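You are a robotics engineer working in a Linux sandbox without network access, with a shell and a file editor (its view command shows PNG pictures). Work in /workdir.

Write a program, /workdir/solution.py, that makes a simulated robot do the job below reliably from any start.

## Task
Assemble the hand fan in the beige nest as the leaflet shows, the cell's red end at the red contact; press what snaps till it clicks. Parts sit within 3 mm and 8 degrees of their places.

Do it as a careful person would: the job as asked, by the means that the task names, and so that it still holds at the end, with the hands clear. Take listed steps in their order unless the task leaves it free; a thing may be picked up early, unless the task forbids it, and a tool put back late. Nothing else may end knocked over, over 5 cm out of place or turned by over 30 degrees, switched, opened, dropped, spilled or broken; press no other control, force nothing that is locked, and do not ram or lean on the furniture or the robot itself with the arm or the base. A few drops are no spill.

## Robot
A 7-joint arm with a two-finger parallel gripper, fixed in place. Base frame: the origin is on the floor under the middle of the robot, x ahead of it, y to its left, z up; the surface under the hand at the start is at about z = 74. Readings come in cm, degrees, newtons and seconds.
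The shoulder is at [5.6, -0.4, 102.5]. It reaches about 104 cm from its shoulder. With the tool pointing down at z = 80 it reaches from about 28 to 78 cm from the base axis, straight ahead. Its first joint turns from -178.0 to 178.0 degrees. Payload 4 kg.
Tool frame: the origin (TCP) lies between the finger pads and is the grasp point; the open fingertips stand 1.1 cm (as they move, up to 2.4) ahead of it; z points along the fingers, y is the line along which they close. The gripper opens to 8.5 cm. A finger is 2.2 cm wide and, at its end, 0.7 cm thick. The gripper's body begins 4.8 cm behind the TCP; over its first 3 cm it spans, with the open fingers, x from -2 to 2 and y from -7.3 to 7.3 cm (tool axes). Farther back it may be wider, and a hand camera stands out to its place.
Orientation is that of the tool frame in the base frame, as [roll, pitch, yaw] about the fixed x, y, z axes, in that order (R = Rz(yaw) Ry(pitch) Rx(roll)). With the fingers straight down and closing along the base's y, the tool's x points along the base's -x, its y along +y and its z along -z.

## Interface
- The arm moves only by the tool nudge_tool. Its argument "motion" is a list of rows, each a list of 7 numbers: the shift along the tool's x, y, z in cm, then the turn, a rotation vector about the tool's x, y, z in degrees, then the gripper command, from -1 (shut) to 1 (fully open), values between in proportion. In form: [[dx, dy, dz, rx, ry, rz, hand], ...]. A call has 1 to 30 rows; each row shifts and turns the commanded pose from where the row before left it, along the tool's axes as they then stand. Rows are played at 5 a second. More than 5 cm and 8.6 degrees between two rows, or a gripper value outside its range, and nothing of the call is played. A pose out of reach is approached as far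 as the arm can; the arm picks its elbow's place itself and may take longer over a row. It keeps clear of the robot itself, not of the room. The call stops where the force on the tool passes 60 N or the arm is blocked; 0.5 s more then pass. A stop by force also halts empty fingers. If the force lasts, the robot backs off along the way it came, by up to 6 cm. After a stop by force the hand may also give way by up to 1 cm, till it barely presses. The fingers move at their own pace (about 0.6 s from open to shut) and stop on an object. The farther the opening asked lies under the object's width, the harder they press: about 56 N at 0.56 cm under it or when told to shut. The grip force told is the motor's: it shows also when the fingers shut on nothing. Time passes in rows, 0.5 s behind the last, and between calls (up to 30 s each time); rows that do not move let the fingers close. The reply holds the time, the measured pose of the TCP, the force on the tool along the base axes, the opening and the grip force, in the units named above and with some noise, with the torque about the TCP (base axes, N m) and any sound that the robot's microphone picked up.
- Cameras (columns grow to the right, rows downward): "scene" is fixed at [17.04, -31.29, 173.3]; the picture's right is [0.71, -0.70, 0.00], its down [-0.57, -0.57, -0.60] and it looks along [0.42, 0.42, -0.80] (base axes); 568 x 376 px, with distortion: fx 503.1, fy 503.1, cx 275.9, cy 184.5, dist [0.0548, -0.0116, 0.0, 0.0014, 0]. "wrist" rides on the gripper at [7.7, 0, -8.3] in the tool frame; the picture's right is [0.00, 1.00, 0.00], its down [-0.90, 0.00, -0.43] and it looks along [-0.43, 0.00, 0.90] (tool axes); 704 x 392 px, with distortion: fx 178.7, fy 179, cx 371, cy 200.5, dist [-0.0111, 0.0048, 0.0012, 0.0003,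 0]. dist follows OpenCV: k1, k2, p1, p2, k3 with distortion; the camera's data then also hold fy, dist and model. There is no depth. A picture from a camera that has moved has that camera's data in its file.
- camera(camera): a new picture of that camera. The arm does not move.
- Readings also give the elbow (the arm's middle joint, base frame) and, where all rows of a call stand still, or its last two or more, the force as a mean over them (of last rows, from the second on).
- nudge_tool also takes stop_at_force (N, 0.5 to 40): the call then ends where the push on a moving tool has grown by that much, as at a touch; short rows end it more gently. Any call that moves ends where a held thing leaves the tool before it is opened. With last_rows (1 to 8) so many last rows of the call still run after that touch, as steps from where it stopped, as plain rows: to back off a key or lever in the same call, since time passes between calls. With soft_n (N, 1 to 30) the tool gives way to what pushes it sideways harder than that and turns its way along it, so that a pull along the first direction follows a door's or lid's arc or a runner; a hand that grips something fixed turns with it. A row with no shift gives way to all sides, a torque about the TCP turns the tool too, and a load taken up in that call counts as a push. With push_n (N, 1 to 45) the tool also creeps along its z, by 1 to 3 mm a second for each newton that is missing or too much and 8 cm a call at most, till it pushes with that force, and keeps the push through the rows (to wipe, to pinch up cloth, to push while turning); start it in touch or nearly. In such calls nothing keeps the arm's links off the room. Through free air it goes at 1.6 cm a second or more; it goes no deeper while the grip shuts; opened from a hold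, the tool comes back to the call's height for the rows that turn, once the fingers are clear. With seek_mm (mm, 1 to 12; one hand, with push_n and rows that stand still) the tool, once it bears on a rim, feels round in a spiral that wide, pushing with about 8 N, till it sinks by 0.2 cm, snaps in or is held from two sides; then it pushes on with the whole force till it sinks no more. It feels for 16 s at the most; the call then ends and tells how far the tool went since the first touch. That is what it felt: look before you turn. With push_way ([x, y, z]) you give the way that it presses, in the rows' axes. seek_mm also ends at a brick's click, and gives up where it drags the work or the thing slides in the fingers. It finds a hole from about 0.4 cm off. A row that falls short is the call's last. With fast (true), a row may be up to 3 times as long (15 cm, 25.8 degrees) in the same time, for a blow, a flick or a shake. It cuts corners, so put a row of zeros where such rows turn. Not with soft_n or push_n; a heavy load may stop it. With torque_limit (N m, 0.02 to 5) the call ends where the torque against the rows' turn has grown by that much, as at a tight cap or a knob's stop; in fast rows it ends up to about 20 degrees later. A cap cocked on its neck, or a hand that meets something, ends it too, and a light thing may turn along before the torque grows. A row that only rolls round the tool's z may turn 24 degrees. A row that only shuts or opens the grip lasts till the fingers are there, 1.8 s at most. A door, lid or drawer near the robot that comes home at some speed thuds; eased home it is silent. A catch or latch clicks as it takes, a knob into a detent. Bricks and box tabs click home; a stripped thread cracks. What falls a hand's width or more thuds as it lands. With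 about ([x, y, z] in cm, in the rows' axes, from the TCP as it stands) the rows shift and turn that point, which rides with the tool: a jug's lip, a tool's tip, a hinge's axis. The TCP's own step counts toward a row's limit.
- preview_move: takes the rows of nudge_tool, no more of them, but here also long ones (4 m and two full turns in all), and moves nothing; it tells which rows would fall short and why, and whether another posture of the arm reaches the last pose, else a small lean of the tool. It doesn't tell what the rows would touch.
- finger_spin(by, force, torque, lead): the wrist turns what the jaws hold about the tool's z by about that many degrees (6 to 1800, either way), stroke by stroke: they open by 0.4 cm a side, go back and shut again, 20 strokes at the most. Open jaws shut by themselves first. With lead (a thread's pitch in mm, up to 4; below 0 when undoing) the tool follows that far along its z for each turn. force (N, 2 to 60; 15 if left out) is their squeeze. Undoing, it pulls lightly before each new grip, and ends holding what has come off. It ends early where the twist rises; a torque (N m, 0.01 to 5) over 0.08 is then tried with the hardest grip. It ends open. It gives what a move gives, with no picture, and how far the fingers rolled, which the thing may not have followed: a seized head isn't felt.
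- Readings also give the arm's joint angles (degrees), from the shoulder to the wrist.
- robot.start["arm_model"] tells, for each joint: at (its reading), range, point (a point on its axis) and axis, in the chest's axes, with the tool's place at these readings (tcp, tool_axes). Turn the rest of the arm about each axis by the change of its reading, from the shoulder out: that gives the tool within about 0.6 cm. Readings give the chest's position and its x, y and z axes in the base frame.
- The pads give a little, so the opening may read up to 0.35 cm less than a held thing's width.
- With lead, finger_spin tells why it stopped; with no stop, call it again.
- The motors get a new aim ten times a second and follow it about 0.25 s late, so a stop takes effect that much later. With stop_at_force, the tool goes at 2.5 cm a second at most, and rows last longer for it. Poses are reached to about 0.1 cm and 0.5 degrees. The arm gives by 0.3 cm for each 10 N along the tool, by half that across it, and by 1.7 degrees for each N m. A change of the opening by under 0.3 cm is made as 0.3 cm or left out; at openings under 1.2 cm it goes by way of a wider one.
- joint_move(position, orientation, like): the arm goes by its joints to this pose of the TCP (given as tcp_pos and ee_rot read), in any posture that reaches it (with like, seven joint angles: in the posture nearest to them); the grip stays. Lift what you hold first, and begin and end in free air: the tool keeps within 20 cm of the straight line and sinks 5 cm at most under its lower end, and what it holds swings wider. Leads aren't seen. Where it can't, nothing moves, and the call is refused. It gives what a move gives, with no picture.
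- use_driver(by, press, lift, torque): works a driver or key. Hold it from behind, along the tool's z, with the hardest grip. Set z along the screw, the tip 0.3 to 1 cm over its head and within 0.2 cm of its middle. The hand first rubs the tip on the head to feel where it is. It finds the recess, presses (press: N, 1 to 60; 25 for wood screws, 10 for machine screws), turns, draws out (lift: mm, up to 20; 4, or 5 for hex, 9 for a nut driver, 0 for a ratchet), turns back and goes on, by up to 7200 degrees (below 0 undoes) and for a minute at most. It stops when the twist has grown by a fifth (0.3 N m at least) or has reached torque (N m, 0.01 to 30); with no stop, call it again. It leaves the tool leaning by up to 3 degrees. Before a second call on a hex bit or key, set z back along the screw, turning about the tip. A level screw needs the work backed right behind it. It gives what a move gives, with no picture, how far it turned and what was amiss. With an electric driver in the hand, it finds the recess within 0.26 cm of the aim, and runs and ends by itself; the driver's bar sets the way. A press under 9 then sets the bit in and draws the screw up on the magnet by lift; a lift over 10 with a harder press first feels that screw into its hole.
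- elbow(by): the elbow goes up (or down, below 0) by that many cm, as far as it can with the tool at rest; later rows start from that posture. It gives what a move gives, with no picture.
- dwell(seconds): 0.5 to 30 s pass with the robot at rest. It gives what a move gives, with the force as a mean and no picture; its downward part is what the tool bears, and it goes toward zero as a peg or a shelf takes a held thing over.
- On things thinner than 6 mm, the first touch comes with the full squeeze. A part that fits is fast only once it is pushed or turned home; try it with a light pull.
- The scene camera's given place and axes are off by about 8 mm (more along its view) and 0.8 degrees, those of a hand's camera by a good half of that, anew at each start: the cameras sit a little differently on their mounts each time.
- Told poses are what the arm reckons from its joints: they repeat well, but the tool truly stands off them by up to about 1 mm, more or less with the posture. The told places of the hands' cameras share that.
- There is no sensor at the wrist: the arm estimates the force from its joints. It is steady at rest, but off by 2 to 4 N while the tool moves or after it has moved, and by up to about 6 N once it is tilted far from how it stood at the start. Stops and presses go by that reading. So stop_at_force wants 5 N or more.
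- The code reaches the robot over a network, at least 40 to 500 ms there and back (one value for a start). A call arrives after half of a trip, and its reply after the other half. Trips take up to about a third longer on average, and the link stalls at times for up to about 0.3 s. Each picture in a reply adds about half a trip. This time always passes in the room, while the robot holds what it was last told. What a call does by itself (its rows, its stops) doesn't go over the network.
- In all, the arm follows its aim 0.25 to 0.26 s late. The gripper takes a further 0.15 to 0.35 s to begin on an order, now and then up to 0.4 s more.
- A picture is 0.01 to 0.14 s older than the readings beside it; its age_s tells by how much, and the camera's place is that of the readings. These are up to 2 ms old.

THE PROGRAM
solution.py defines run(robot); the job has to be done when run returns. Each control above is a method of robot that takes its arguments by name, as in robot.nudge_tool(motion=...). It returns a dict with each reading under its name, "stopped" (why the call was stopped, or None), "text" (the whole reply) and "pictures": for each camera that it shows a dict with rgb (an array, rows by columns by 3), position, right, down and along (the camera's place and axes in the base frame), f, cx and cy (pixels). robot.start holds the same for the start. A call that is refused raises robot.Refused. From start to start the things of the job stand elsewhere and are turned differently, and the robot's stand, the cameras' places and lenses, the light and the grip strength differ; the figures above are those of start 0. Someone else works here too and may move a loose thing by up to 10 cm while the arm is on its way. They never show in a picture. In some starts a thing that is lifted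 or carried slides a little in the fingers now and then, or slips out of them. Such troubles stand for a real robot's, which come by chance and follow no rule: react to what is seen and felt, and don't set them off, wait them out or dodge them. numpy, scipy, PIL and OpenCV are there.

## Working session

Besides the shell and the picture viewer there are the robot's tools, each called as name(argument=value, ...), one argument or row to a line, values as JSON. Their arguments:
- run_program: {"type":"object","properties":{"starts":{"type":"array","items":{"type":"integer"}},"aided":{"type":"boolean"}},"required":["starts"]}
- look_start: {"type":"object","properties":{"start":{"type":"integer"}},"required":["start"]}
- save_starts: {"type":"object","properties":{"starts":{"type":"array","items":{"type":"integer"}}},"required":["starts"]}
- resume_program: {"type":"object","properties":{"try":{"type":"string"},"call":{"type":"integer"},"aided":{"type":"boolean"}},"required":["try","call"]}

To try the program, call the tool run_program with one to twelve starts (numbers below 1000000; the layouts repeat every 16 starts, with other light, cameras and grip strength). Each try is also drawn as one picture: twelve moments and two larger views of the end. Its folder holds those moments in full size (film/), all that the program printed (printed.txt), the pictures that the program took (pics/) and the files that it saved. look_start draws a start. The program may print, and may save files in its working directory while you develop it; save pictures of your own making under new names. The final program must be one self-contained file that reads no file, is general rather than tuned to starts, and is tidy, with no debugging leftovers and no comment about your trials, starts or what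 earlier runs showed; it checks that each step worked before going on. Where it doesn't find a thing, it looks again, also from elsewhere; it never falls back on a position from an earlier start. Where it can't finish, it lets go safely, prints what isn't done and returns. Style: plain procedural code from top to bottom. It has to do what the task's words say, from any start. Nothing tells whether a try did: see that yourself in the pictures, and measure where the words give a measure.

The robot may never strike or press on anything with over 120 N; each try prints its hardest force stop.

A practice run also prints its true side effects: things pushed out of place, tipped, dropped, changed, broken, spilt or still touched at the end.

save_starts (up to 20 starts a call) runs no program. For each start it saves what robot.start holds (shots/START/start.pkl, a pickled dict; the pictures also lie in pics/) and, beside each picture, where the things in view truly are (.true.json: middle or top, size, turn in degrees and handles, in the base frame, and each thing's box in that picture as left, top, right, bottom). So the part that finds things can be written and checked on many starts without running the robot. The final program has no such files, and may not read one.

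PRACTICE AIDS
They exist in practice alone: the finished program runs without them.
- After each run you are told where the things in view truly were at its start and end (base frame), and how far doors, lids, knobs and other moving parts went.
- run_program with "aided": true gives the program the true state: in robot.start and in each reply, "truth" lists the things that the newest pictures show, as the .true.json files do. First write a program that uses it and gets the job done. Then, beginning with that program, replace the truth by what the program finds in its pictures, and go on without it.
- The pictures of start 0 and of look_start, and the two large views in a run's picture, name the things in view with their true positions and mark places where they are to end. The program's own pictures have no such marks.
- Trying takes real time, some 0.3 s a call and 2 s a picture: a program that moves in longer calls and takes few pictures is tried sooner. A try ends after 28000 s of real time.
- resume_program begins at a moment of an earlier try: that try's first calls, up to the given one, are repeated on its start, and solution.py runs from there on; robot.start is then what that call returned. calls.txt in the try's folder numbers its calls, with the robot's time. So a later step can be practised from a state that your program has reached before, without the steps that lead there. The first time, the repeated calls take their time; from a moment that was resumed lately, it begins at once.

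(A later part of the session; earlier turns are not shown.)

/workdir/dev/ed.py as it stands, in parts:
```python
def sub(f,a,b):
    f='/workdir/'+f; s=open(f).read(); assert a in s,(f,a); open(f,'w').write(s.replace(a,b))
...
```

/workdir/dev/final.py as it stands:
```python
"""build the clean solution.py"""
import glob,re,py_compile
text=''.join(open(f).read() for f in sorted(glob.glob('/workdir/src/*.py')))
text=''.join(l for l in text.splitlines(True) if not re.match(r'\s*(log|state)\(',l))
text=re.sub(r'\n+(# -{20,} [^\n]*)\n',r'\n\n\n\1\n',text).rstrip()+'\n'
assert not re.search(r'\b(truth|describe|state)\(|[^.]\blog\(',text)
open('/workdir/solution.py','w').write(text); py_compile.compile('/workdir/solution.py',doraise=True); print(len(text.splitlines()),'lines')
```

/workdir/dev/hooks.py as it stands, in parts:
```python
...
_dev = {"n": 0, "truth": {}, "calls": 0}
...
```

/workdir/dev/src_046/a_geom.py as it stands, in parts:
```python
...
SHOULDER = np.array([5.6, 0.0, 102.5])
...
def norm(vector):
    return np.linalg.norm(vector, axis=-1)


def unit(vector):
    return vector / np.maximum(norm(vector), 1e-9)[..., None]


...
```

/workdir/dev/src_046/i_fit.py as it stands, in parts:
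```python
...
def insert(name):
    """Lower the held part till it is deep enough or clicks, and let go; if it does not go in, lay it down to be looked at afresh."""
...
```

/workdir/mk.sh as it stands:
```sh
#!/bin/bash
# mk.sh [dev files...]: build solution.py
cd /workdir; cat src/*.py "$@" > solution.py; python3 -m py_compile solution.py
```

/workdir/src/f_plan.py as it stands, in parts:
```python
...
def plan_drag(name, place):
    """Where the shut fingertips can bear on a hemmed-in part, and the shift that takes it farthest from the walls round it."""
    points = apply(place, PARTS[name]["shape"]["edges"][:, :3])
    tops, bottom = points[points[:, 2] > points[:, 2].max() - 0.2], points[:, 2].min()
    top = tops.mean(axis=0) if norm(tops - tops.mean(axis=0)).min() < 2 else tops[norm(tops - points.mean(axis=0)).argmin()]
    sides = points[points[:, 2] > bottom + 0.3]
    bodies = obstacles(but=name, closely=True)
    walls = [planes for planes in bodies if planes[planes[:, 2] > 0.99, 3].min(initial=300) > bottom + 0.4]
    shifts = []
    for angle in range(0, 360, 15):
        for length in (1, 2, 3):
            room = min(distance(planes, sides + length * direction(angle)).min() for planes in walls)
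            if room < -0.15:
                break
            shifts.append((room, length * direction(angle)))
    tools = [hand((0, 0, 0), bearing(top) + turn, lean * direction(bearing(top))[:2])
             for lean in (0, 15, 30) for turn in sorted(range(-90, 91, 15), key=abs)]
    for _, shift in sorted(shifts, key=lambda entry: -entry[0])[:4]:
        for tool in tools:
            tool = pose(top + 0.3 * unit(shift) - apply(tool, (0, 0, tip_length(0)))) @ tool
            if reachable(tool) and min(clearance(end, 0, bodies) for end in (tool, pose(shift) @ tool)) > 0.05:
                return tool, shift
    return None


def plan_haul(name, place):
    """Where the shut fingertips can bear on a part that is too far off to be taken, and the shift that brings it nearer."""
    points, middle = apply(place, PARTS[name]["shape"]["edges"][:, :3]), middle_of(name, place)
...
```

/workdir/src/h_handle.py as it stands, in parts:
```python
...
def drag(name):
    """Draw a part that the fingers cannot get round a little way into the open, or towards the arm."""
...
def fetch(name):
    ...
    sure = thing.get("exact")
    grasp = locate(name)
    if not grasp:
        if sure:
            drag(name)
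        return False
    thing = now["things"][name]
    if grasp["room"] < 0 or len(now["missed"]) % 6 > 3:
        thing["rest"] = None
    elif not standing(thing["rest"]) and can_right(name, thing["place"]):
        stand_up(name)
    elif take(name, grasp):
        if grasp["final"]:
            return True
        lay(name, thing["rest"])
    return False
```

```bash
cd /workdir; cut -c1-230 runs/049_start171/log.txt
```

```text
[c348 p83] ===== grille
[c350 p84] seen grille (True, 0.58, array([87.952, 58.429, 75.08 ]), array([ 7.859, -0.161, -0.   ])) TRUE [88.0, 58.5] foot 74.0 yaw 28.0 tilt 0
[c350 p84] seen grille (True, 0.58, array([87.952, 58.429, 75.08 ]), array([0., 0., 0.])) TRUE [88.0, 58.5] foot 74.0 yaw 28.0 tilt 0
[c358 p88] look near grille 1.13 False at [-35.8  29.1  -0.1] tilt 0 TRUE d 0.1 tilt 0
[c358 p88] !! drag [-6.525 -4.628 -0.   ] (35.348993339186144, array([48.939, 34.713])) TRUE [88.0, 58.5] foot 74.0 yaw 28.0 tilt 0
[c361 p88]     drag touch [-34.76  27.57   0.94] F [3.7, 2.7, 2.4] w 0.0 stop
[c362 p88]     dragged [-30.21  21.16   0.94] F [6.4, 5.3, 5.4] w 0.0 
[c374 p94] look near grille 1.1 False at [-31.5  23.   -0.1] tilt 0 TRUE d 0.2 tilt 0
[c376 p94] take False 2.27 35.36 [35.883 25.464] miss 0.04
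[c378 p95] gripped 2.56 27.8 0.82 [-0.003  0.013] [-2.07  -0.007  3.25 ] [0. 0. 0.]
[c378 p95] lay at [53.095 39.853 74.   ] 40.0 [33.846 28.236]
[c381 p96] laid [ 0.06  0.1  -0.04]
[c385 p97] seen grille (True, 0.7, array([53.124, 39.859, 75.08 ]), array([0.029, 0.006, 0.   ])) TRUE [53.2, 40.0] foot 74.0 yaw 29.0 tilt 0
[c387 p97] take True 3.15 39.99 [ 0. -0.] miss 0.1
[c389 p98] gripped 2.56 27.4 0.84 [ 0.038 -0.037] [ 0.064 -0.009  3.747] [0. 0. 0.]
[c392 p99]   held 0.86 [0.003 0.007] -0.0 err [-0.01  0.03  1.14] TRUE [-0.12  0.06] foot 1.1 yaw 79.0 tilt 0
[c394 p99]     touch [-0.08  0.07  0.17] F [0.3, 0.0, 0.9] w 2.56 stop
[c405 p99]       !! heard: snap
[c405 p99] pressed 0.13 0.0 40 [-1.9, -1.2, 42.0] True -0.03
[c409 p100] SEATED grille 0.78 0 [-0.022  0.023] 9.25 housing [0.108 0.032] -0.04 TRUE [-0.22  0.06] foot 0.0 yaw 79.0 tilt 0
[c409 p100] ===== cap
[c411 p101] seen cap (True, 0.65, array([43.694, 17.923, 74.565]), array([-0.029,  0.032,  0.   ])) TRUE [43.8, 18.0] foot 74.0 yaw 143.0 tilt 0
[c413 p101] take True 2.06 25.2 [ 0. -0.] miss 0.04
[c415 p102] gripped 3.28 28.0 0.89 [-0.046  0.007] [-0.051 -0.017  2.685] [0. 0. 0.]
[c417 p103]   held 0.91 [-0.038  0.02 ] 0.0 err [ 0.02 -0.    1.58] TRUE [-0.18  0.13] foot 1.5 yaw -155.0 tilt 3
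[c419 p103]     touch [-0.01  0.05  0.13] F [2.7, -1.1, 1.0] w 3.28 stop
[c427 p103]       !! heard: snap
[c427 p103] pressed 0.17 0.02 18 [-0.8, -0.5, 19.6] True -0.03
[c431 p104] SEATED cap 0.76 0 [-0.009  0.009] -25.05 housing [0.118 0.001] 0.07 TRUE [-0.18  0.03] foot -0.0 yaw -155.0 tilt 0
```

```bash
cd /workdir && cat > dev/r.py <<'E'
RESUME=("048_start171","grille")
_ph=plan_haul; _todo=[+3.2]
def plan_haul(name, place):
    p=_ph(name,place)
    if p and _todo:
        return p[0], -unit(p[1])*_todo.pop(0)
    if p and not _dev.get("short"):
        _dev["short"]=1
        return p[0], unit(p[1])*(norm((place[:3,3]-SHOULDER)[:2])-98.4)
    return p
E
./mk.sh dev/hooks.py dev/r.py
```

```text
(no output)
```

resume_program(
  try="047_start171",
  call=378,
  aided=true,
)

```text
start 171: the program ran to its end; ended at 904 s after 129 calls; force stops 0; side effects: none; picture: runs/050_start171/film.png
truly, at the start (base frame, cm): fan housing middle [55.6, 47.5, 75.5], turned 76.0 degrees; circuit board middle [70.0, -11.5, 74.9], turned -177.0 degrees; red contact middle [73.7, 10.2, 74.9], turned -7.0 degrees; black contact middle [69.2, 3.5, 74.9], turned -32.0 degrees; battery cell middle [45.9, 3.5, 74.9], turned -78.0 degrees; charging port middle [53.0, -9.4, 75.0], turned 77.0 degrees; fan motor middle [66.7, 52.1, 75.2], turned -11.0 degrees; small rotor middle [70.4, 39.8, 74.8], turned -76.0 degrees; front grille middle [80.2, 58.8, 75.0], turned 28.0 degrees; centre cap middle [43.8, 18.0, 74.6], turned 143.0 degrees; long cover middle [56.5, -2.5, 74.8], turned 6.0 degrees; speed knob middle [78.6, 1.3, 74.7], turned -65.0 degrees; power key middle [73.5, -5.1, 74.6], turned -48.0 degrees
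truly, at the end (base frame, cm): fan housing middle [58.8, 15.8, 76.7], turned -90.0 degrees; small rotor middle [58.8, 22.9, 77.8], turned -17.0 degrees; front grille middle [58.8, 22.8, 78.9], turned 82.0 degrees; centre cap middle [58.8, 22.8, 79.6], turned -153.0 degrees; long cover middle [58.8, 10.8, 77.1], turned -90.0 degrees; speed knob middle [58.8, 16.5, 77.9], turned 171.0 degrees; power key middle [58.8, 14.8, 77.7], turned 169.0 degrees; leaflet middle [91.5, 23.0, 87.3], turned -90.0 degrees
The fan is assembled.
```

```bash
cd /workdir && cut -c1-230 runs/050_start171/log.txt | head -50
```

```text
[c348 p83] ===== grille
[c350 p84] seen grille (True, 0.58, array([87.987, 58.432, 75.08 ]), array([ 7.894, -0.157, -0.   ])) TRUE [88.0, 58.5] foot 74.0 yaw 28.0 tilt 0
[c350 p84] seen grille (True, 0.58, array([87.987, 58.432, 75.08 ]), array([0., 0., 0.])) TRUE [88.0, 58.5] foot 74.0 yaw 28.0 tilt 0
[c358 p88] look near grille 1.13 False at [-35.8  29.1  -0.1] tilt 0 TRUE d 0.1 tilt 0
[c358 p88] !! drag [2.61  1.852 0.   ] (35.35699356500096, array([48.934, 34.72 ])) TRUE [88.0, 58.5] foot 74.0 yaw 28.0 tilt 0
[c361 p88]     drag touch [-34.87  27.55   0.96] F [3.8, 1.8, 1.6] w 0.0 stop
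[c362 p88]     dragged [-36.55  30.02   0.95] F [3.0, 2.7, 4.9] w 0.0 
[c374 p93] look near grille 1.13 False at [-37.5  31.5  -0.1] tilt 0 TRUE d 0.2 tilt 0
[c374 p93] !! drag [-4.448 -3.155 -0.   ] (35.345395370811325, array([56.282, 39.917])) TRUE [90.4, 60.2] foot 74.0 yaw 28.0 tilt 0
[c377 p93]     drag touch [-35.83  29.04   1.01] F [2.4, 2.8, 4.3] w 0.0 
[c378 p93]     dragged [-32.73  24.63   1.01] F [5.2, 4.3, 5.2] w 0.0 
[c388 p98] look near grille 1.12 False at [-34.5  27.2  -0.1] tilt 0 TRUE d 0.2 tilt 0
[c390 p98] take False 1.91 35.37 [46.481 32.992] miss 0.07
[c392 p99] gripped 2.08 0.1 0.85 [ 0.084 -0.012] [-1.767 -0.005  3.875] [ 0.  0. -0.]
[c396 p100] seen grille (True, 0.71, array([86.278, 57.251, 75.08 ]), array([ 0.215,  0.137, -0.   ])) TRUE [86.4, 57.3] foot 74.0 yaw 27.0 tilt 0
[c398 p100] take False 2.03 35.36 [46.485 32.987] miss 0.04
[c400 p101] gripped 2.28 16.1 0.89 [-0.002  0.04 ] [-1.859  0.037  3.706] [0. 0. 0.]
[c410 p105] look near grille 1.12 False at [-34.6  27.4  -0.1] tilt 0 TRUE d 0.2 tilt 0
[c412 p105] take False 2.0 35.34 [46.499 32.968] miss 0.09
[c414 p106] gripped 2.28 17.1 0.88 [-0.003  0.027] [-1.897  0.024  3.689] [0. 0. 0.]
[c418 p107] seen grille (True, 0.71, array([86.355, 57.221, 75.08 ]), array([0.068, 0.013, 0.   ])) TRUE [86.4, 57.3] foot 74.0 yaw 27.0 tilt 0
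[c420 p107] take False 1.99 35.32 [46.508 32.954] miss 0.03
[c422 p108] gripped 2.32 15.9 0.85 [-0.015  0.018] [-1.903  0.024  3.646] [0. 0. 0.]
[c422 p108] lay at [53.095 39.853 74.   ] 40.0 [43.843 36.625]
[c425 p109] laid [-0.04 -0.04 -0.02]
[c429 p110] seen grille (True, 0.74, array([53.118, 39.799, 75.08 ]), array([ 0.023, -0.053,  0.   ])) TRUE [53.2, 39.9] foot 74.0 yaw 32.0 tilt 0
[c431 p110] take True 3.15 39.95 [ 0. -0.] miss 0.02
[c433 p111] gripped 2.56 27.3 0.9 [0.04  0.078] [0.03  0.002 3.819] [ 0.  0. -0.]
[c436 p112]   held 0.85 [-0.006  0.004] -0.0 err [-0.01  0.16  1.17] TRUE [-0.12  0.16] foot 1.1 yaw 82.0 tilt 0
[c438 p112]     touch [-0.02  0.04  0.17] F [1.8, -0.3, 1.2] w 2.56 stop
[c449 p112]       !! heard: snap
[c449 p112] pressed 0.14 -0.02 40 [-3.5, -1.7, 43.0] True -0.03
[c453 p113] SEATED grille 0.81 0 [-0.034  0.025] -22.21 housing [ 0.177 -0.006] 0.01 TRUE [-0.12  0.06] foot 0.0 yaw 82.0 tilt 0
[c453 p113] ===== cap
[c455 p114] seen cap (True, 0.76, array([43.705, 17.9  , 74.565]), array([-0.019,  0.008,  0.   ])) TRUE [43.8, 18.0] foot 74.0 yaw 143.0 tilt 0
[c457 p114] take True 2.06 25.16 [ 0. -0.] miss 0.05
[c459 p115] gripped 3.28 27.7 0.79 [-0.051  0.038] [-0.017 -0.025  2.635] [0. 0. 0.]
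[c461 p116]   held 0.92 [-0.001  0.035] 0.0 err [0.05 0.11 1.61] TRUE [-0.15  0.17] foot 1.6 yaw -153.0 tilt 0
[c463 p116]     touch [0.   0.02 0.16] F [2.9, -0.1, 0.1] w 3.28 stop
[c471 p116]       !! heard: snap
[c471 p116] pressed 0.19 0.03 18 [-0.5, -1.3, 19.3] True -0.04
[c475 p117] SEATED cap 0.91 0 [-0.034 -0.017] -25.36 housing [ 0.193 -0.033] 0.11 TRUE [-0.15  0.07] foot -0.0 yaw -153.0 tilt 0
```

```bash
cd /workdir && python3 - <<'E'
import sys; sys.path.insert(0,'dev')
from ed import *
sub('src/h_handle.py','''        thing["rest"] = None
    elif not standing''','''        thing["rest"] = None
    elif norm((thing["middle"] - SHOULDER)[:2]) > 97 and plan_haul(name, thing["place"]):
        drag(name)
    elif not standing''')
sub('src/f_plan.py','''    return None



def plan_haul''','''    return None


def plan_haul''') if '\n\n\n\ndef plan_haul' in open('src/f_plan.py').read() else None
E
cat > dev/r.py <<'E'
RESUME=("048_start171","grille")
_ph=plan_haul
def plan_haul(name, place):
    p=_ph(name,place)
    if p and not _dev.get("short"):
        _dev["short"]=1
        return p[0], unit(p[1])*(norm((place[:3,3]-SHOULDER)[:2])-97.6)
    return p
E
./mk.sh dev/hooks.py dev/r.py; diff -r dev/src_046 src
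```

```text
diff -r dev/src_046/f_plan.py src/f_plan.py
268a269,286
> def plan_haul(name, place):
>     """Where the shut fingertips can bear on a part that is too far off to be taken, and the shift that brings it nearer."""
>     points, middle = apply(place, PARTS[name]["shape"]["edges"][:, :3]), middle_of(name, place)
>     ahead, bodies = direction(bearing(middle)), obstacles(but=name)
>     if (middle - SHOULDER) @ ahead < 82:
>         return None
>     shifts = [-length * direction(bearing(middle) + turn) for length in (8, 6, 4) for turn in (0, 20, -20, 40, -40)]
>     shifts = [shift for shift in shifts if all(clear_of_all(name, pose(share * shift) @ place, 0.5) for share in (0.5, 1))]
>     for lean, share in sorted(mesh(range(45, 73, 3), (0, 0.5, 0.7, 0.85)), key=lambda choice: choice[0] + 40 * choice[1] ** 2):
>         point = middle - share * np.max((middle - points) @ ahead) * ahead
>         point[2] = points[(points - point) @ ahead < 0.5, 2].max()
>         tool = hand((0, 0, 0), bearing(middle), lean * ahead[:2])
>         tool = pose(point - apply(tool, (-1.1, 0, tip_length(0)))) @ tool
>         for shift in shifts if reachable(tool) and reachable(raised(tool, 4)) else []:
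>             if min(clearance(pose(step * shift) @ tool, 0, bodies) for step in (0, 0.5, 1)) > 0.3:
>                 return tool, shift
>     return None
> 
diff -r dev/src_046/h_handle.py src/h_handle.py
284,287c284,288
<     """Draw a part that the fingers cannot get round a little way into the open."""
<     plan = plan_drag(name, now["things"][name]["place"])
<     log("!! drag", plan and plan[1])
<     if plan:
---
>     """Draw a part that the fingers cannot get round a little way into the open, or towards the arm."""
>     place = now["things"][name]["place"]
>     plan = plan_drag(name, place) or plan_haul(name, place)
>     log("!! drag", plan and plan[1], plan and yaw_and_lean(plan[0]), truth(name, 0))
>     if plan and travel(raised(plan[0], 4)):
289d289
<         travel(raised(tool, 4))
292c292,294
<         play(route([pose(shift) @ now["tool"]], 0.3), push_n=5, soft_n=12)
---
>         state("drag touch")
>         play(route([pose(shift) @ now["tool"]], 0.3), push_n=5, push_way=list(map(float, -now["tool"][2, :3])), soft_n=12)
>         state("dragged")
313a316
>     sure = thing.get("exact")
315a319,320
>         if sure:
>             drag(name)
319a325,326
>     elif norm((thing["middle"] - SHOULDER)[:2]) > 97 and plan_haul(name, thing["place"]):
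>         drag(name)
```

resume_program(
  try="047_start171",
  call=378,
  aided=true,
)

```text
start 171: the program ran to its end; ended at 849 s after 101 calls; force stops 0; side effects: none; picture: runs/051_start171/film.png
truly, at the start (base frame, cm): fan housing middle [55.6, 47.5, 75.5], turned 76.0 degrees; circuit board middle [70.0, -11.5, 74.9], turned -177.0 degrees; red contact middle [73.7, 10.2, 74.9], turned -7.0 degrees; black contact middle [69.2, 3.5, 74.9], turned -32.0 degrees; battery cell middle [45.9, 3.5, 74.9], turned -78.0 degrees; charging port middle [53.0, -9.4, 75.0], turned 77.0 degrees; fan motor middle [66.7, 52.1, 75.2], turned -11.0 degrees; small rotor middle [70.4, 39.8, 74.8], turned -76.0 degrees; front grille middle [80.2, 58.8, 75.0], turned 28.0 degrees; centre cap middle [43.8, 18.0, 74.6], turned 143.0 degrees; long cover middle [56.5, -2.5, 74.8], turned 6.0 degrees; speed knob middle [78.6, 1.3, 74.7], turned -65.0 degrees; power key middle [73.5, -5.1, 74.6], turned -48.0 degrees
truly, at the end (base frame, cm): fan housing middle [58.8, 15.8, 76.7], turned -90.0 degrees; small rotor middle [58.9, 22.9, 77.8], turned -17.0 degrees; front grille middle [58.8, 22.8, 78.9], turned 83.0 degrees; centre cap middle [58.8, 22.8, 79.6], turned -152.0 degrees; long cover middle [58.8, 10.8, 77.1], turned -90.0 degrees; speed knob middle [58.8, 16.5, 77.9], turned 171.0 degrees; power key middle [58.8, 14.8, 77.7], turned 169.0 degrees; leaflet middle [91.5, 23.0, 87.3], turned -90.0 degrees
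The fan is assembled.
```

```bash
cd /workdir && cut -c1-200 runs/051_start171/log.txt | head -20
```

```text
[c348 p83] ===== grille
[c350 p84] seen grille (True, 0.58, array([87.987, 58.432, 75.08 ]), array([ 7.894, -0.157, -0.   ])) TRUE [88.0, 58.5] foot 74.0 yaw 28.0 tilt 0
[c350 p84] seen grille (True, 0.58, array([87.987, 58.432, 75.08 ]), array([0., 0., 0.])) TRUE [88.0, 58.5] foot 74.0 yaw 28.0 tilt 0
[c358 p88] look near grille 0.9 False at [-35.8  29.1  -0.1] tilt 0 TRUE d 0.1 tilt 0
[c358 p88] !! drag [-2.749 -1.951 -0.   ] (35.35944456442738, array([48.932, 34.722])) TRUE [88.0, 58.5] foot 74.0 yaw 28.0 tilt 0
[c361 p88]     drag touch [-34.77  27.69   0.96] F [3.2, 2.9, 2.2] w 0.0 stop
[c362 p88]     dragged [-32.92  25.16   0.95] F [6.9, 5.8, 3.9] w 0.0 
[c372 p93] look near grille 1.12 False at [-34.1  26.7  -0.1] tilt 0 TRUE d 0.2 tilt 0
[c372 p93] !! drag [-6.527 -4.625 -0.   ] (35.32258170223465, array([46.507, 32.956])) TRUE [85.6, 56.8] foot 74.0 yaw 28.0 tilt 0
[c375 p93]     drag touch [-34.39  27.27   1.82] F [2.5, 4.3, 1.0] w 0.0 stop
[c376 p93]     dragged [-29.9   20.94   1.83] F [5.1, 7.5, 5.1] w 0.0 
[c390 p100] look near grille 1.07 False at [-29.5  20.4  -0.1] tilt 0 TRUE d 0.2 tilt 0
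[c392 p100] take False 2.26 35.32 [35.902 25.437] miss 0.07
[c394 p101] gripped 2.56 26.9 0.81 [-0.015 -0.054] [-2.036 -0.004  3.171] [ 0.  0. -0.]
[c394 p101] lay at [53.095 39.853 74.   ] 40.0 [33.82  28.152]
[c397 p102] laid [ 0.03  0.08 -0.03]
[c401 p103] seen grille (True, 0.73, array([53.155, 39.92 , 75.08 ]), array([0.061, 0.068, 0.   ])) TRUE [53.3, 40.0] foot 74.0 yaw 33.0 tilt 0
[c403 p103] take True 3.15 40.01 [ 0. -0.] miss 0.04
[c405 p104] gripped 2.56 27.4 0.86 [0.008 0.027] [-0.044 -0.013  3.822] [0. 0. 0.]
[c408 p105]   held 0.87 [-0.008 -0.004] -0.0 err [-0.04  0.08  1.17] TRUE [-0.12  0.16] foot 1.1 yaw 83.0 tilt 0
```

```bash
cd /workdir && python3 dev/final.py && cp solution.py dev/solution_051.py && diff dev/solution_046.py solution.py | head -70 && grep -nE "open\(|pickle|truth|start ?[0-9]" solution.py
```

```text
1899 lines
1267a1268,1286
> def plan_haul(name, place):
>     """Where the shut fingertips can bear on a part that is too far off to be taken, and the shift that brings it nearer."""
>     points, middle = apply(place, PARTS[name]["shape"]["edges"][:, :3]), middle_of(name, place)
>     ahead, bodies = direction(bearing(middle)), obstacles(but=name)
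>     if (middle - SHOULDER) @ ahead < 82:
>         return None
>     shifts = [-length * direction(bearing(middle) + turn) for length in (8, 6, 4) for turn in (0, 20, -20, 40, -40)]
>     shifts = [shift for shift in shifts if all(clear_of_all(name, pose(share * shift) @ place, 0.5) for share in (0.5, 1))]
>     for lean, share in sorted(mesh(range(45, 73, 3), (0, 0.5, 0.7, 0.85)), key=lambda choice: choice[0] + 40 * choice[1] ** 2):
>         point = middle - share * np.max((middle - points) @ ahead) * ahead
>         point[2] = points[(points - point) @ ahead < 0.5, 2].max()
>         tool = hand((0, 0, 0), bearing(middle), lean * ahead[:2])
>         tool = pose(point - apply(tool, (-1.1, 0, tip_length(0)))) @ tool
>         for shift in shifts if reachable(tool) and reachable(raised(tool, 4)) else []:
>             if min(clearance(pose(step * shift) @ tool, 0, bodies) for step in (0, 0.5, 1)) > 0.3:
>                 return tool, shift
>     return None
> 
> 
1646,1648c1665,1668
<     """Draw a part that the fingers cannot get round a little way into the open."""
<     plan = plan_drag(name, now["things"][name]["place"])
<     if plan:
---
>     """Draw a part that the fingers cannot get round a little way into the open, or towards the arm."""
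>     place = now["things"][name]["place"]
>     plan = plan_drag(name, place) or plan_haul(name, place)
>     if plan and travel(raised(plan[0], 4)):
1650d1669
<         travel(raised(tool, 4))
1653c1672
<         play(route([pose(shift) @ now["tool"]], 0.3), push_n=5, soft_n=12)
---
>         play(route([pose(shift) @ now["tool"]], 0.3), push_n=5, push_way=list(map(float, -now["tool"][2, :3])), soft_n=12)
1673a1693
>     sure = thing.get("exact")
1675a1696,1697
>         if sure:
>             drag(name)
1679a1702,1703
>     elif norm((thing["middle"] - SHOULDER)[:2]) > 97 and plan_haul(name, thing["place"]):
>         drag(name)
```

run_program(
  starts=[178,179,180,181,182,183,184,185,186,187,188,189],
)

```text
start 178: the program ran to its end; ended at 737 s after 393 calls; force stops 0; side effects: none; picture: runs/052_start178/film.png
truly, at the start (base frame, cm): fan housing middle [48.5, 37.8, 75.5], turned -129.0 degrees; circuit board middle [66.4, -41.6, 74.9], turned -132.0 degrees; red contact middle [71.1, 2.4, 74.9], turned -5.0 degrees; black contact middle [56.9, -14.6, 74.9], turned -35.0 degrees; battery cell middle [64.8, -15.2, 74.9], turned 119.0 degrees; charging port middle [62.2, -35.1, 75.0], turned 147.0 degrees; fan motor middle [66.5, 5.8, 75.2], turned -58.0 degrees; small rotor middle [69.4, 21.7, 74.8], turned -102.0 degrees; front grille middle [82.0, 37.2, 75.0], turned -52.0 degrees; centre cap middle [56.5, 21.2, 74.6], turned 45.0 degrees; long cover middle [47.8, -29.2, 74.8], turned -80.0 degrees; power key middle [58.6, -45.7, 74.6], turned -75.0 degrees
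truly, at the end (base frame, cm): fan housing middle [53.8, 0.9, 76.7], turned -90.0 degrees; small rotor middle [53.9, 8.0, 77.8], turned -31.0 degrees; front grille middle [53.8, 7.9, 78.9], turned 12.0 degrees; centre cap middle [53.8, 7.9, 79.6], turned 113.0 degrees; long cover middle [53.8, -4.1, 77.1], turned -90.0 degrees; speed knob middle [53.8, 1.7, 77.9], turned -166.0 degrees; power key middle [53.8, 0.0, 77.7], turned -173.0 degrees; leaflet middle [87.1, 0.5, 87.3], turned -90.0 degrees
The fan is assembled.

start 179: the program ran to its end; ended at 693 s after 391 calls; force stops 0; side effects: none; picture: runs/052_start179/film.png
truly, at the start (base frame, cm): fan housing middle [49.4, 53.2, 75.5], turned 63.0 degrees; circuit board middle [69.0, 12.6, 74.9], turned 2.0 degrees; red contact middle [56.0, -5.4, 74.9], turned 7.0 degrees; black contact middle [67.5, 2.3, 74.9], turned 72.0 degrees; battery cell middle [51.5, -18.3, 74.9], turned -138.0 degrees; charging port middle [57.9, -24.9, 75.0], turned 66.0 degrees; fan motor middle [44.1, 20.2, 75.2], turned -38.0 degrees; small rotor middle [62.4, 29.5, 74.8], turned -32.0 degrees; front grille middle [71.1, 55.3, 75.0], turned 48.0 degrees; centre cap middle [65.6, -2.7, 74.6], turned -173.0 degrees; long cover middle [70.2, -20.8, 74.8], turned 102.0 degrees; speed knob middle [63.9, -32.1, 74.7], turned 1.0 degrees; power key middle [45.9, -17.7, 74.6], turned 29.0 degrees
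truly, at the end (base frame, cm): fan housing middle [53.8, 11.0, 76.7], turned -90.0 degrees; small rotor middle [53.7, 18.1, 77.8], turned 31.0 degrees; front grille middle [53.7, 18.0, 78.9], turned 99.0 degrees; centre cap middle [53.7, 18.0, 79.6], turned -80.0 degrees; long cover middle [53.8, 5.9, 77.1], turned -90.0 degrees; speed knob middle [53.8, 11.7, 77.9], turned 166.0 degrees; power key middle [53.8, 10.0, 77.7], turned 99.0 degrees; leaflet middle [86.7, 11.8, 87.3], turned -89.0 degrees
The fan is assembled.

start 180: the program ran to its end; ended at 748 s after 408 calls; force stops 0; side effects: none; picture: runs/052_start180/film.png
truly, at the start (base frame, cm): fan housing middle [40.6, 25.6, 75.5], turned 6.0 degrees; circuit board middle [51.6, -34.1, 74.9], turned -124.0 degrees; red contact middle [63.3, 2.1, 74.9], turned -29.0 degrees; black contact middle [65.8, -6.6, 74.9], turned 48.0 degrees; battery cell middle [74.4, -34.0, 74.9], turned -143.0 degrees; charging port middle [58.3, -11.4, 75.0], turned 159.0 degrees; fan motor middle [66.0, 39.6, 75.2], turned 60.0 degrees; small rotor middle [66.2, 30.1, 74.8], turned 97.0 degrees; front grille middle [77.1, 52.1, 75.0], turned -19.0 degrees; centre cap middle [66.5, 12.0, 74.6], turned -82.0 degrees; long cover middle [53.6, -17.9, 74.8], turned 0.0 degrees; speed knob middle [43.0, -8.5, 74.7], turned 93.0 degrees; power key middle [45.1, -32.5, 74.6], turned 133.0 degrees
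truly, at the end (base frame, cm): fan housing middle [53.7, 5.9, 76.7], turned -90.0 degrees; small rotor middle [53.7, 12.8, 77.8], turned 161.0 degrees; front grille middle [53.7, 12.9, 78.9], turned 36.0 degrees; centre cap middle [53.7, 12.9, 79.6], turned -2.0 degrees; long cover middle [53.7, 0.9, 77.1], turned -90.0 degrees; speed knob middle [53.8, 6.7, 77.9], turned 103.0 degrees; power key middle [53.7, 5.0, 77.7], turned 79.0 degrees; leaflet middle [85.9, 7.7, 87.3], turned -86.0 degrees
The fan is assembled.

start 181: the program ran to its end; ended at 897 s after 520 calls; force stops 0; side effects: none; picture: runs/052_start181/film.png
truly, at the start (base frame, cm): fan housing middle [64.7, 42.0, 75.5], turned -89.0 degrees; circuit board middle [58.4, -31.8, 74.9], turned 39.0 degrees; red contact middle [71.5, -3.5, 74.9], turned -58.0 degrees; black contact middle [72.6, -16.0, 74.9], turned 1.0 degrees; battery cell middle [63.9, -10.4, 74.9], turned -165.0 degrees; charging port middle [81.8, -17.0, 75.0], turned -49.0 degrees; fan motor middle [49.6, 10.1, 75.2], turned -80.0 degrees; small rotor middle [49.4, 39.7, 74.8], turned 156.0 degrees; front grille middle [81.1, 49.1, 75.0], turned 129.0 degrees; centre cap middle [73.9, 23.7, 74.6], turned 69.0 degrees; long cover middle [51.6, -13.3, 74.8], turned 70.0 degrees; speed knob middle [43.6, -21.6, 74.7], turned -15.0 degrees; power key middle [45.8, 1.3, 74.6], turned -88.0 degrees
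truly, at the end (base frame, cm): fan housing middle [58.8, 11.0, 76.7], turned -90.0 degrees; small rotor middle [58.8, 17.8, 77.8], turned -157.0 degrees; front grille middle [58.8, 18.0, 78.9], turned -174.0 degrees; centre cap middle [58.8, 18.0, 79.6], turned 139.0 degrees; long cover middle [58.8, 5.9, 77.1], turned -90.0 degrees; speed knob middle [58.8, 11.7, 77.9], turned -73.0 degrees; power key middle [58.8, 10.0, 77.7], turned 58.0 degrees; leaflet middle [91.8, 8.4, 87.3], turned -92.0 degrees
The fan is assembled.

start 182: the program ran to its end; ended at 658 s after 380 calls; force stops 0; side effects: none; picture: runs/052_start182/film.png
truly, at the start (base frame, cm): fan housing middle [37.7, 24.4, 75.5], turned 128.0 degrees; circuit board middle [44.0, -36.0, 74.9], turned 112.0 degrees; red contact middle [62.9, -9.6, 74.9], turned 88.0 degrees; black contact middle [65.3, -5.3, 74.9], turned 113.0 degrees; battery cell middle [71.5, -17.9, 74.9], turned -21.0 degrees; charging port middle [51.1, -23.0, 75.0], turned -38.0 degrees; fan motor middle [60.4, 39.5, 75.2], turned 38.0 degrees; small rotor middle [63.1, 24.7, 74.8], turned 43.0 degrees; front grille middle [71.0, 52.9, 75.0], turned -19.0 degrees; centre cap middle [53.3, -12.5, 74.6], turned -85.0 degrees; long cover middle [41.3, -3.1, 74.8], turned -60.0 degrees; speed knob middle [43.7, -13.8, 74.7], turned -25.0 degrees; power key middle [41.0, -24.4, 74.6], turned 107.0 degrees; leaflet middle [86.7, 6.0, 87.3], turned -90.0 degrees
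truly, at the end (base frame, cm): fan housing middle [53.7, 5.9, 76.7], turned -90.0 degrees; small rotor middle [53.6, 12.9, 77.8], turned 110.0 degrees; front grille middle [53.7, 12.9, 78.9], turned 32.0 degrees; centre cap middle [53.7, 12.9, 79.6], turned 19.0 degrees; long cover middle [53.7, 0.9, 77.1], turned -90.0 degrees; speed knob middle [53.8, 6.7, 77.9], turned 77.0 degrees; power key middle [53.8, 5.0, 77.7], turned 99.0 degrees; leaflet middle [86.7, 6.0, 87.3], turned -90.0 degrees
The fan is assembled.

start 183: the program ran to its end; ended at 755 s after 429 calls; force stops 0; side effects: none; picture: runs/052_start183/film.png
truly, at the start (base frame, cm): fan housing middle [39.7, 8.2, 75.5], turned -140.0 degrees; circuit board middle [76.6, -49.1, 74.9], turned -116.0 degrees; red contact middle [64.5, -11.1, 74.9], turned -99.0 degrees; black contact middle [71.2, -34.7, 74.9], turned 89.0 degrees; battery cell middle [67.1, -22.2, 74.9], turned 43.0 degrees; charging port middle [48.3, -32.0, 75.0], turned 138.0 degrees; fan motor middle [70.2, 2.1, 75.2], turned -103.0 degrees; small rotor middle [67.6, 15.8, 74.8], turned -117.0 degrees; front grille middle [59.3, 31.2, 75.0], turned -104.0 degrees; centre cap middle [70.1, -4.6, 74.6], turned 108.0 degrees; long cover middle [64.3, -35.9, 74.8], turned -107.0 degrees; speed knob middle [39.3, -11.2, 74.7], turned -130.0 degrees; power key middle [40.6, -23.1, 74.6], turned 99.0 degrees
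truly, at the end (base frame, cm): fan housing middle [53.8, -9.2, 76.7], turned -90.0 degrees; small rotor middle [53.9, -2.1, 77.8], turned -42.0 degrees; front grille middle [53.8, -2.2, 78.9], turned -44.0 degrees; centre cap middle [53.8, -2.2, 79.6], turned -158.0 degrees; long cover middle [53.8, -14.2, 77.1], turned -90.0 degrees; speed knob middle [53.9, -8.5, 77.9], turned 71.0 degrees; power key middle [53.9, -10.2, 77.7], turned 98.0 degrees; leaflet middle [86.7, -9.0, 87.3], turned -90.0 degrees
The fan is assembled.

start 184: the program ran to its end; ended at 689 s after 404 calls; force stops 0; side effects: none; picture: runs/052_start184/film.png
truly, at the start (base frame, cm): fan housing middle [61.2, 39.6, 75.5], turned 97.0 degrees; circuit board middle [40.6, -7.0, 74.9], turned 176.0 degrees; red contact middle [75.5, -1.1, 74.9], turned -176.0 degrees; black contact middle [77.0, -5.9, 74.9], turned -80.0 degrees; battery cell middle [71.5, -24.9, 74.9], turned 103.0 degrees; charging port middle [70.4, -16.0, 75.0], turned -53.0 degrees; fan motor middle [48.4, 0.1, 75.2], turned -71.0 degrees; small rotor middle [87.2, 33.5, 74.8], turned 42.0 degrees; front grille middle [76.1, 51.0, 75.0], turned 162.0 degrees; centre cap middle [53.9, -7.9, 74.6], turned 72.0 degrees; long cover middle [50.9, -23.9, 74.8], turned -142.0 degrees; speed knob middle [66.1, -21.7, 74.7], turned -143.0 degrees; power key middle [81.7, -28.6, 74.6], turned 109.0 degrees; leaflet middle [95.9, -1.6, 87.3], turned -94.0 degrees
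truly, at the end (base frame, cm): fan housing middle [63.8, 5.8, 76.7], turned -90.0 degrees; small rotor middle [63.6, 12.8, 77.8], turned 109.0 degrees; front grille middle [63.8, 12.8, 78.9], turned -143.0 degrees; centre cap middle [63.8, 12.8, 79.6], turned 171.0 degrees; long cover middle [63.8, 0.8, 77.1], turned -90.0 degrees; speed knob middle [63.8, 6.5, 77.9], turned 166.0 degrees; power key middle [63.8, 4.8, 77.7], turned 171.0 degrees; leaflet middle [95.9, -1.6, 87.3], turned -94.0 degrees
The fan is assembled.

start 185: the program ran to its end; ended at 789 s after 434 calls; force stops 0; side effects: none; picture: runs/052_start185/film.png
truly, at the start (base frame, cm): fan housing middle [39.8, 13.8, 75.5], turned -79.0 degrees; circuit board middle [79.6, -20.9, 74.9], turned 74.0 degrees; red contact middle [62.6, 7.6, 74.9], turned -115.0 degrees; black contact middle [61.1, -7.3, 74.9], turned 14.0 degrees; battery cell middle [43.8, -3.5, 74.9], turned -136.0 degrees; charging port middle [55.8, -25.0, 75.0], turned -77.0 degrees; fan motor middle [55.1, 49.1, 75.2], turned -1.0 degrees; small rotor middle [56.7, 37.7, 74.8], turned -57.0 degrees; front grille middle [85.4, 45.7, 75.0], turned -56.0 degrees; centre cap middle [43.8, 40.9, 74.6], turned -9.0 degrees; long cover middle [39.2, -18.0, 74.8], turned -160.0 degrees; speed knob middle [61.4, -23.0, 74.7], turned -147.0 degrees; power key middle [48.2, -9.2, 74.6], turned -168.0 degrees
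truly, at the end (base frame, cm): fan housing middle [53.8, 10.8, 76.7], turned -90.0 degrees; small rotor middle [53.8, 18.0, 77.8], turned -4.0 degrees; front grille middle [53.8, 17.8, 78.9], turned 5.0 degrees; centre cap middle [53.8, 17.8, 79.6], turned 34.0 degrees; long cover middle [53.8, 5.8, 77.1], turned -90.0 degrees; speed knob middle [53.8, 11.5, 77.9], turned 163.0 degrees; power key middle [53.8, 9.8, 77.7], turned 98.0 degrees; leaflet middle [84.2, 4.4, 87.3], turned -85.0 degrees
The fan is assembled.

start 186: the program ran to its end; ended at 703 s after 407 calls; force stops 0; side effects: none; picture: runs/052_start186/film.png
truly, at the start (base frame, cm): fan housing middle [43.4, 28.6, 75.5], turned 84.0 degrees; circuit board middle [70.1, -34.7, 74.9], turned 172.0 degrees; red contact middle [71.8, -12.2, 74.9], turned -45.0 degrees; black contact middle [62.7, -11.5, 74.9], turned -148.0 degrees; battery cell middle [59.2, -41.9, 74.9], turned 95.0 degrees; charging port middle [40.4, -20.5, 75.0], turned 41.0 degrees; fan motor middle [63.3, -30.6, 75.2], turned 73.0 degrees; small rotor middle [56.0, 13.4, 74.8], turned -80.0 degrees; front grille middle [87.7, 15.6, 75.0], turned -82.0 degrees; centre cap middle [71.0, 16.4, 74.6], turned -31.0 degrees; long cover middle [43.1, -38.1, 74.8], turned -67.0 degrees; speed knob middle [68.5, -28.2, 74.7], turned -115.0 degrees; power key middle [67.6, -3.1, 74.6], turned 12.0 degrees
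truly, at the end (base frame, cm): fan housing middle [53.8, -9.2, 76.7], turned -90.0 degrees; small rotor middle [53.9, -2.1, 77.8], turned -12.0 degrees; front grille middle [53.8, -2.2, 78.9], turned 28.0 degrees; centre cap middle [53.8, -2.2, 79.6], turned 45.0 degrees; long cover middle [53.8, -14.2, 77.1], turned -90.0 degrees; speed knob middle [53.8, -8.4, 77.9], turned -167.0 degrees; power key middle [53.8, -10.1, 77.7], turned 170.0 degrees; leaflet middle [85.2, -13.3, 87.3], turned -93.0 degrees
The fan is assembled.

start 187: the program ran to its end; ended at 1026 s after 493 calls; force stops 0; side effects: none; picture: runs/052_start187/film.png
truly, at the start (base frame, cm): fan housing middle [55.6, 47.5, 75.5], turned 76.0 degrees; circuit board middle [70.0, -11.5, 74.9], turned -177.0 degrees; red contact middle [73.7, 10.2, 74.9], turned -7.0 degrees; black contact middle [69.2, 3.5, 74.9], turned -32.0 degrees; battery cell middle [45.9, 3.5, 74.9], turned -78.0 degrees; charging port middle [53.0, -9.4, 75.0], turned 77.0 degrees; fan motor middle [66.7, 52.1, 75.2], turned -11.0 degrees; small rotor middle [70.4, 39.8, 74.8], turned -76.0 degrees; front grille middle [80.2, 58.8, 75.0], turned 28.0 degrees; centre cap middle [43.8, 18.0, 74.6], turned 143.0 degrees; long cover middle [56.5, -2.5, 74.8], turned 6.0 degrees; speed knob middle [78.6, 1.3, 74.7], turned -65.0 degrees; power key middle [73.5, -5.1, 74.6], turned -48.0 degrees
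truly, at the end (base frame, cm): fan housing middle [58.8, 15.9, 76.7], turned -90.0 degrees; small rotor middle [58.9, 23.0, 77.8], turned -17.0 degrees; front grille middle [58.8, 22.9, 78.9], turned 79.0 degrees; centre cap middle [58.8, 22.9, 79.6], turned -152.0 degrees; long cover middle [58.8, 10.9, 77.1], turned -90.0 degrees; speed knob middle [58.8, 16.6, 77.9], turned 167.0 degrees; power key middle [58.8, 14.9, 77.7], turned -169.0 degrees; leaflet middle [91.5, 23.0, 87.3], turned -90.0 degrees
The fan is assembled.

start 188: the program ran to its end; ended at 801 s after 410 calls; force stops 0; side effects: none; picture: runs/052_start188/film.png
truly, at the start (base frame, cm): fan housing middle [39.6, 32.4, 75.5], turned 35.0 degrees; circuit board middle [61.9, -6.2, 74.9], turned -178.0 degrees; red contact middle [66.6, -2.2, 74.9], turned -48.0 degrees; black contact middle [70.4, -1.7, 74.9], turned -121.0 degrees; battery cell middle [64.5, -14.4, 74.9], turned 91.0 degrees; charging port middle [80.0, -27.8, 75.0], turned -74.0 degrees; fan motor middle [64.0, 3.8, 75.2], turned -31.0 degrees; small rotor middle [64.3, 30.7, 74.8], turned -76.0 degrees; front grille middle [66.5, 47.2, 75.0], turned -121.0 degrees; centre cap middle [71.2, 14.6, 74.6], turned 11.0 degrees; long cover middle [40.9, -10.2, 74.8], turned 139.0 degrees; speed knob middle [50.7, -7.9, 74.7], turned -22.0 degrees; power key middle [61.9, 13.4, 74.6], turned 131.0 degrees; leaflet middle [86.7, 11.0, 87.3], turned -90.0 degrees
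truly, at the end (base frame, cm): fan housing middle [53.8, 10.8, 76.7], turned -90.0 degrees; small rotor middle [53.8, 17.9, 77.8], turned -13.0 degrees; front grille middle [53.8, 17.8, 78.9], turned -70.0 degrees; centre cap middle [53.8, 17.8, 79.6], turned 104.0 degrees; long cover middle [53.8, 5.8, 77.1], turned -90.0 degrees; speed knob middle [53.8, 11.5, 77.9], turned 77.0 degrees; power key middle [53.8, 9.8, 77.7], turned 172.0 degrees; leaflet middle [86.7, 11.0, 87.3], turned -90.0 degrees
The fan is assembled.

start 189: the program ran to its end; ended at 968 s after 474 calls; force stops 0; side effects: none; picture: runs/052_start189/film.png
truly, at the start (base frame, cm): fan housing middle [42.9, 27.8, 75.5], turned -72.0 degrees; circuit board middle [62.5, -51.6, 74.9], turned 157.0 degrees; red contact middle [77.1, -9.9, 74.9], turned -28.0 degrees; black contact middle [69.0, -14.7, 74.9], turned 103.0 degrees; battery cell middle [65.0, -28.9, 74.9], turned 120.0 degrees; charging port middle [74.1, -26.7, 75.0], turned -84.0 degrees; fan motor middle [67.1, -10.2, 75.2], turned 29.0 degrees; small rotor middle [64.9, 15.8, 74.8], turned 143.0 degrees; front grille middle [72.5, 41.3, 75.0], turned -142.0 degrees; centre cap middle [73.6, -20.6, 74.6], turned -57.0 degrees; long cover middle [47.1, -20.9, 74.8], turned -88.0 degrees; speed knob middle [45.4, -10.3, 74.7], turned 90.0 degrees; power key middle [57.7, -43.9, 74.6], turned 42.0 degrees
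truly, at the end (base frame, cm): fan housing middle [58.9, -4.2, 76.7], turned -90.0 degrees; small rotor middle [58.9, 2.7, 77.8], turned -142.0 degrees; front grille middle [58.9, 2.8, 78.9], turned -84.0 degrees; centre cap middle [58.9, 2.8, 79.6], turned 49.0 degrees; long cover middle [58.9, -9.2, 77.1], turned -90.0 degrees; speed knob middle [58.9, -3.5, 77.9], turned 89.0 degrees; power key middle [58.9, -5.2, 77.7], turned -119.0 degrees; leaflet middle [91.7, -5.4, 87.3], turned -90.0 degrees
The fan is assembled.
```

```bash
cd /workdir; cmp solution.py dev/solution_051.py && echo same; cat dev/sheet.py; cat runs/052_start178/pics/$(ls runs/052_start178/pics | grep json | sed -n 40p); echo; for s in $(seq 178 189); do echo $s $(ls runs/052_start$s/pics/*.png | wc -l) $(grep -c joint_move runs/052_start$s/calls.txt) "$(cat runs/052_start$s/printed.txt | tr '\n' '|')"; done; head -5 runs/052_start178/calls.txt; ls runs/052_start178
```

```text
same
import sys,glob,os,re
from PIL import Image, ImageDraw
run,a,b=sys.argv[1],int(sys.argv[2]),int(sys.argv[3])
calls=[l.split() for l in open(f'runs/{run}/calls.txt')]
cams=[(int(c[0]),c[1]) for c in calls if c[3]=='camera']
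pics=sorted((p for p in glob.glob(f'runs/{run}/pics/*_wrist.png')),key=lambda p:int(os.path.basename(p).split('_')[0]))[1:]
print(len(cams),len(pics))
sel=[(c,p) for c,p in zip(cams,pics) if a<=c[0]<=b]
n=4;W,H=400,260
im=Image.new('RGB',(n*W,H*((len(sel)+n-1)//n)))
for k,(c,p) in enumerate(sel):
    t=Image.open(p).crop((151,70,591,356)).resize((W,H),Image.LANCZOS);ImageDraw.Draw(t).text((3,3),f'{c[0]} {c[1]}s {os.path.basename(p)}',fill='yellow');im.paste(t,(k%n*W,k//n*H))
im.save('pics/sheet.png')
{"position": [68.72, -39.2, 85.64], "right": [-0.545, -0.8384, -0.0013], "down": [-0.7582, 0.4921, 0.4276], "along": [-0.3579, 0.234, -0.9039], "f": 178.7, "cx": 371.0, "cy": 200.5, "fy": 179.0, "dist": [-0.0111, 0.0048, 0.0012, 0.0003, 0], "model": "radial", "age_s": 0.037}
178 93 0 The fan is assembled.|
179 90 0 The fan is assembled.|
180 96 0 The fan is assembled.|
181 132 0 The fan is assembled.|
182 90 0 The fan is assembled.|
183 105 0 The fan is assembled.|
184 97 0 The fan is assembled.|
185 104 0 The fan is assembled.|
186 96 0 The fan is assembled.|
187 124 0 The fan is assembled.|
188 101 0 The fan is assembled.|
189 121 0 The fan is assembled.|
1 5.8 s nudge_tool
2 6.0 s camera
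3 8.4 s nudge_tool
4 8.6 s camera
5 10.9 s nudge_tool
calls.txt
film
film.png
pics
printed.txt
solution.py
```

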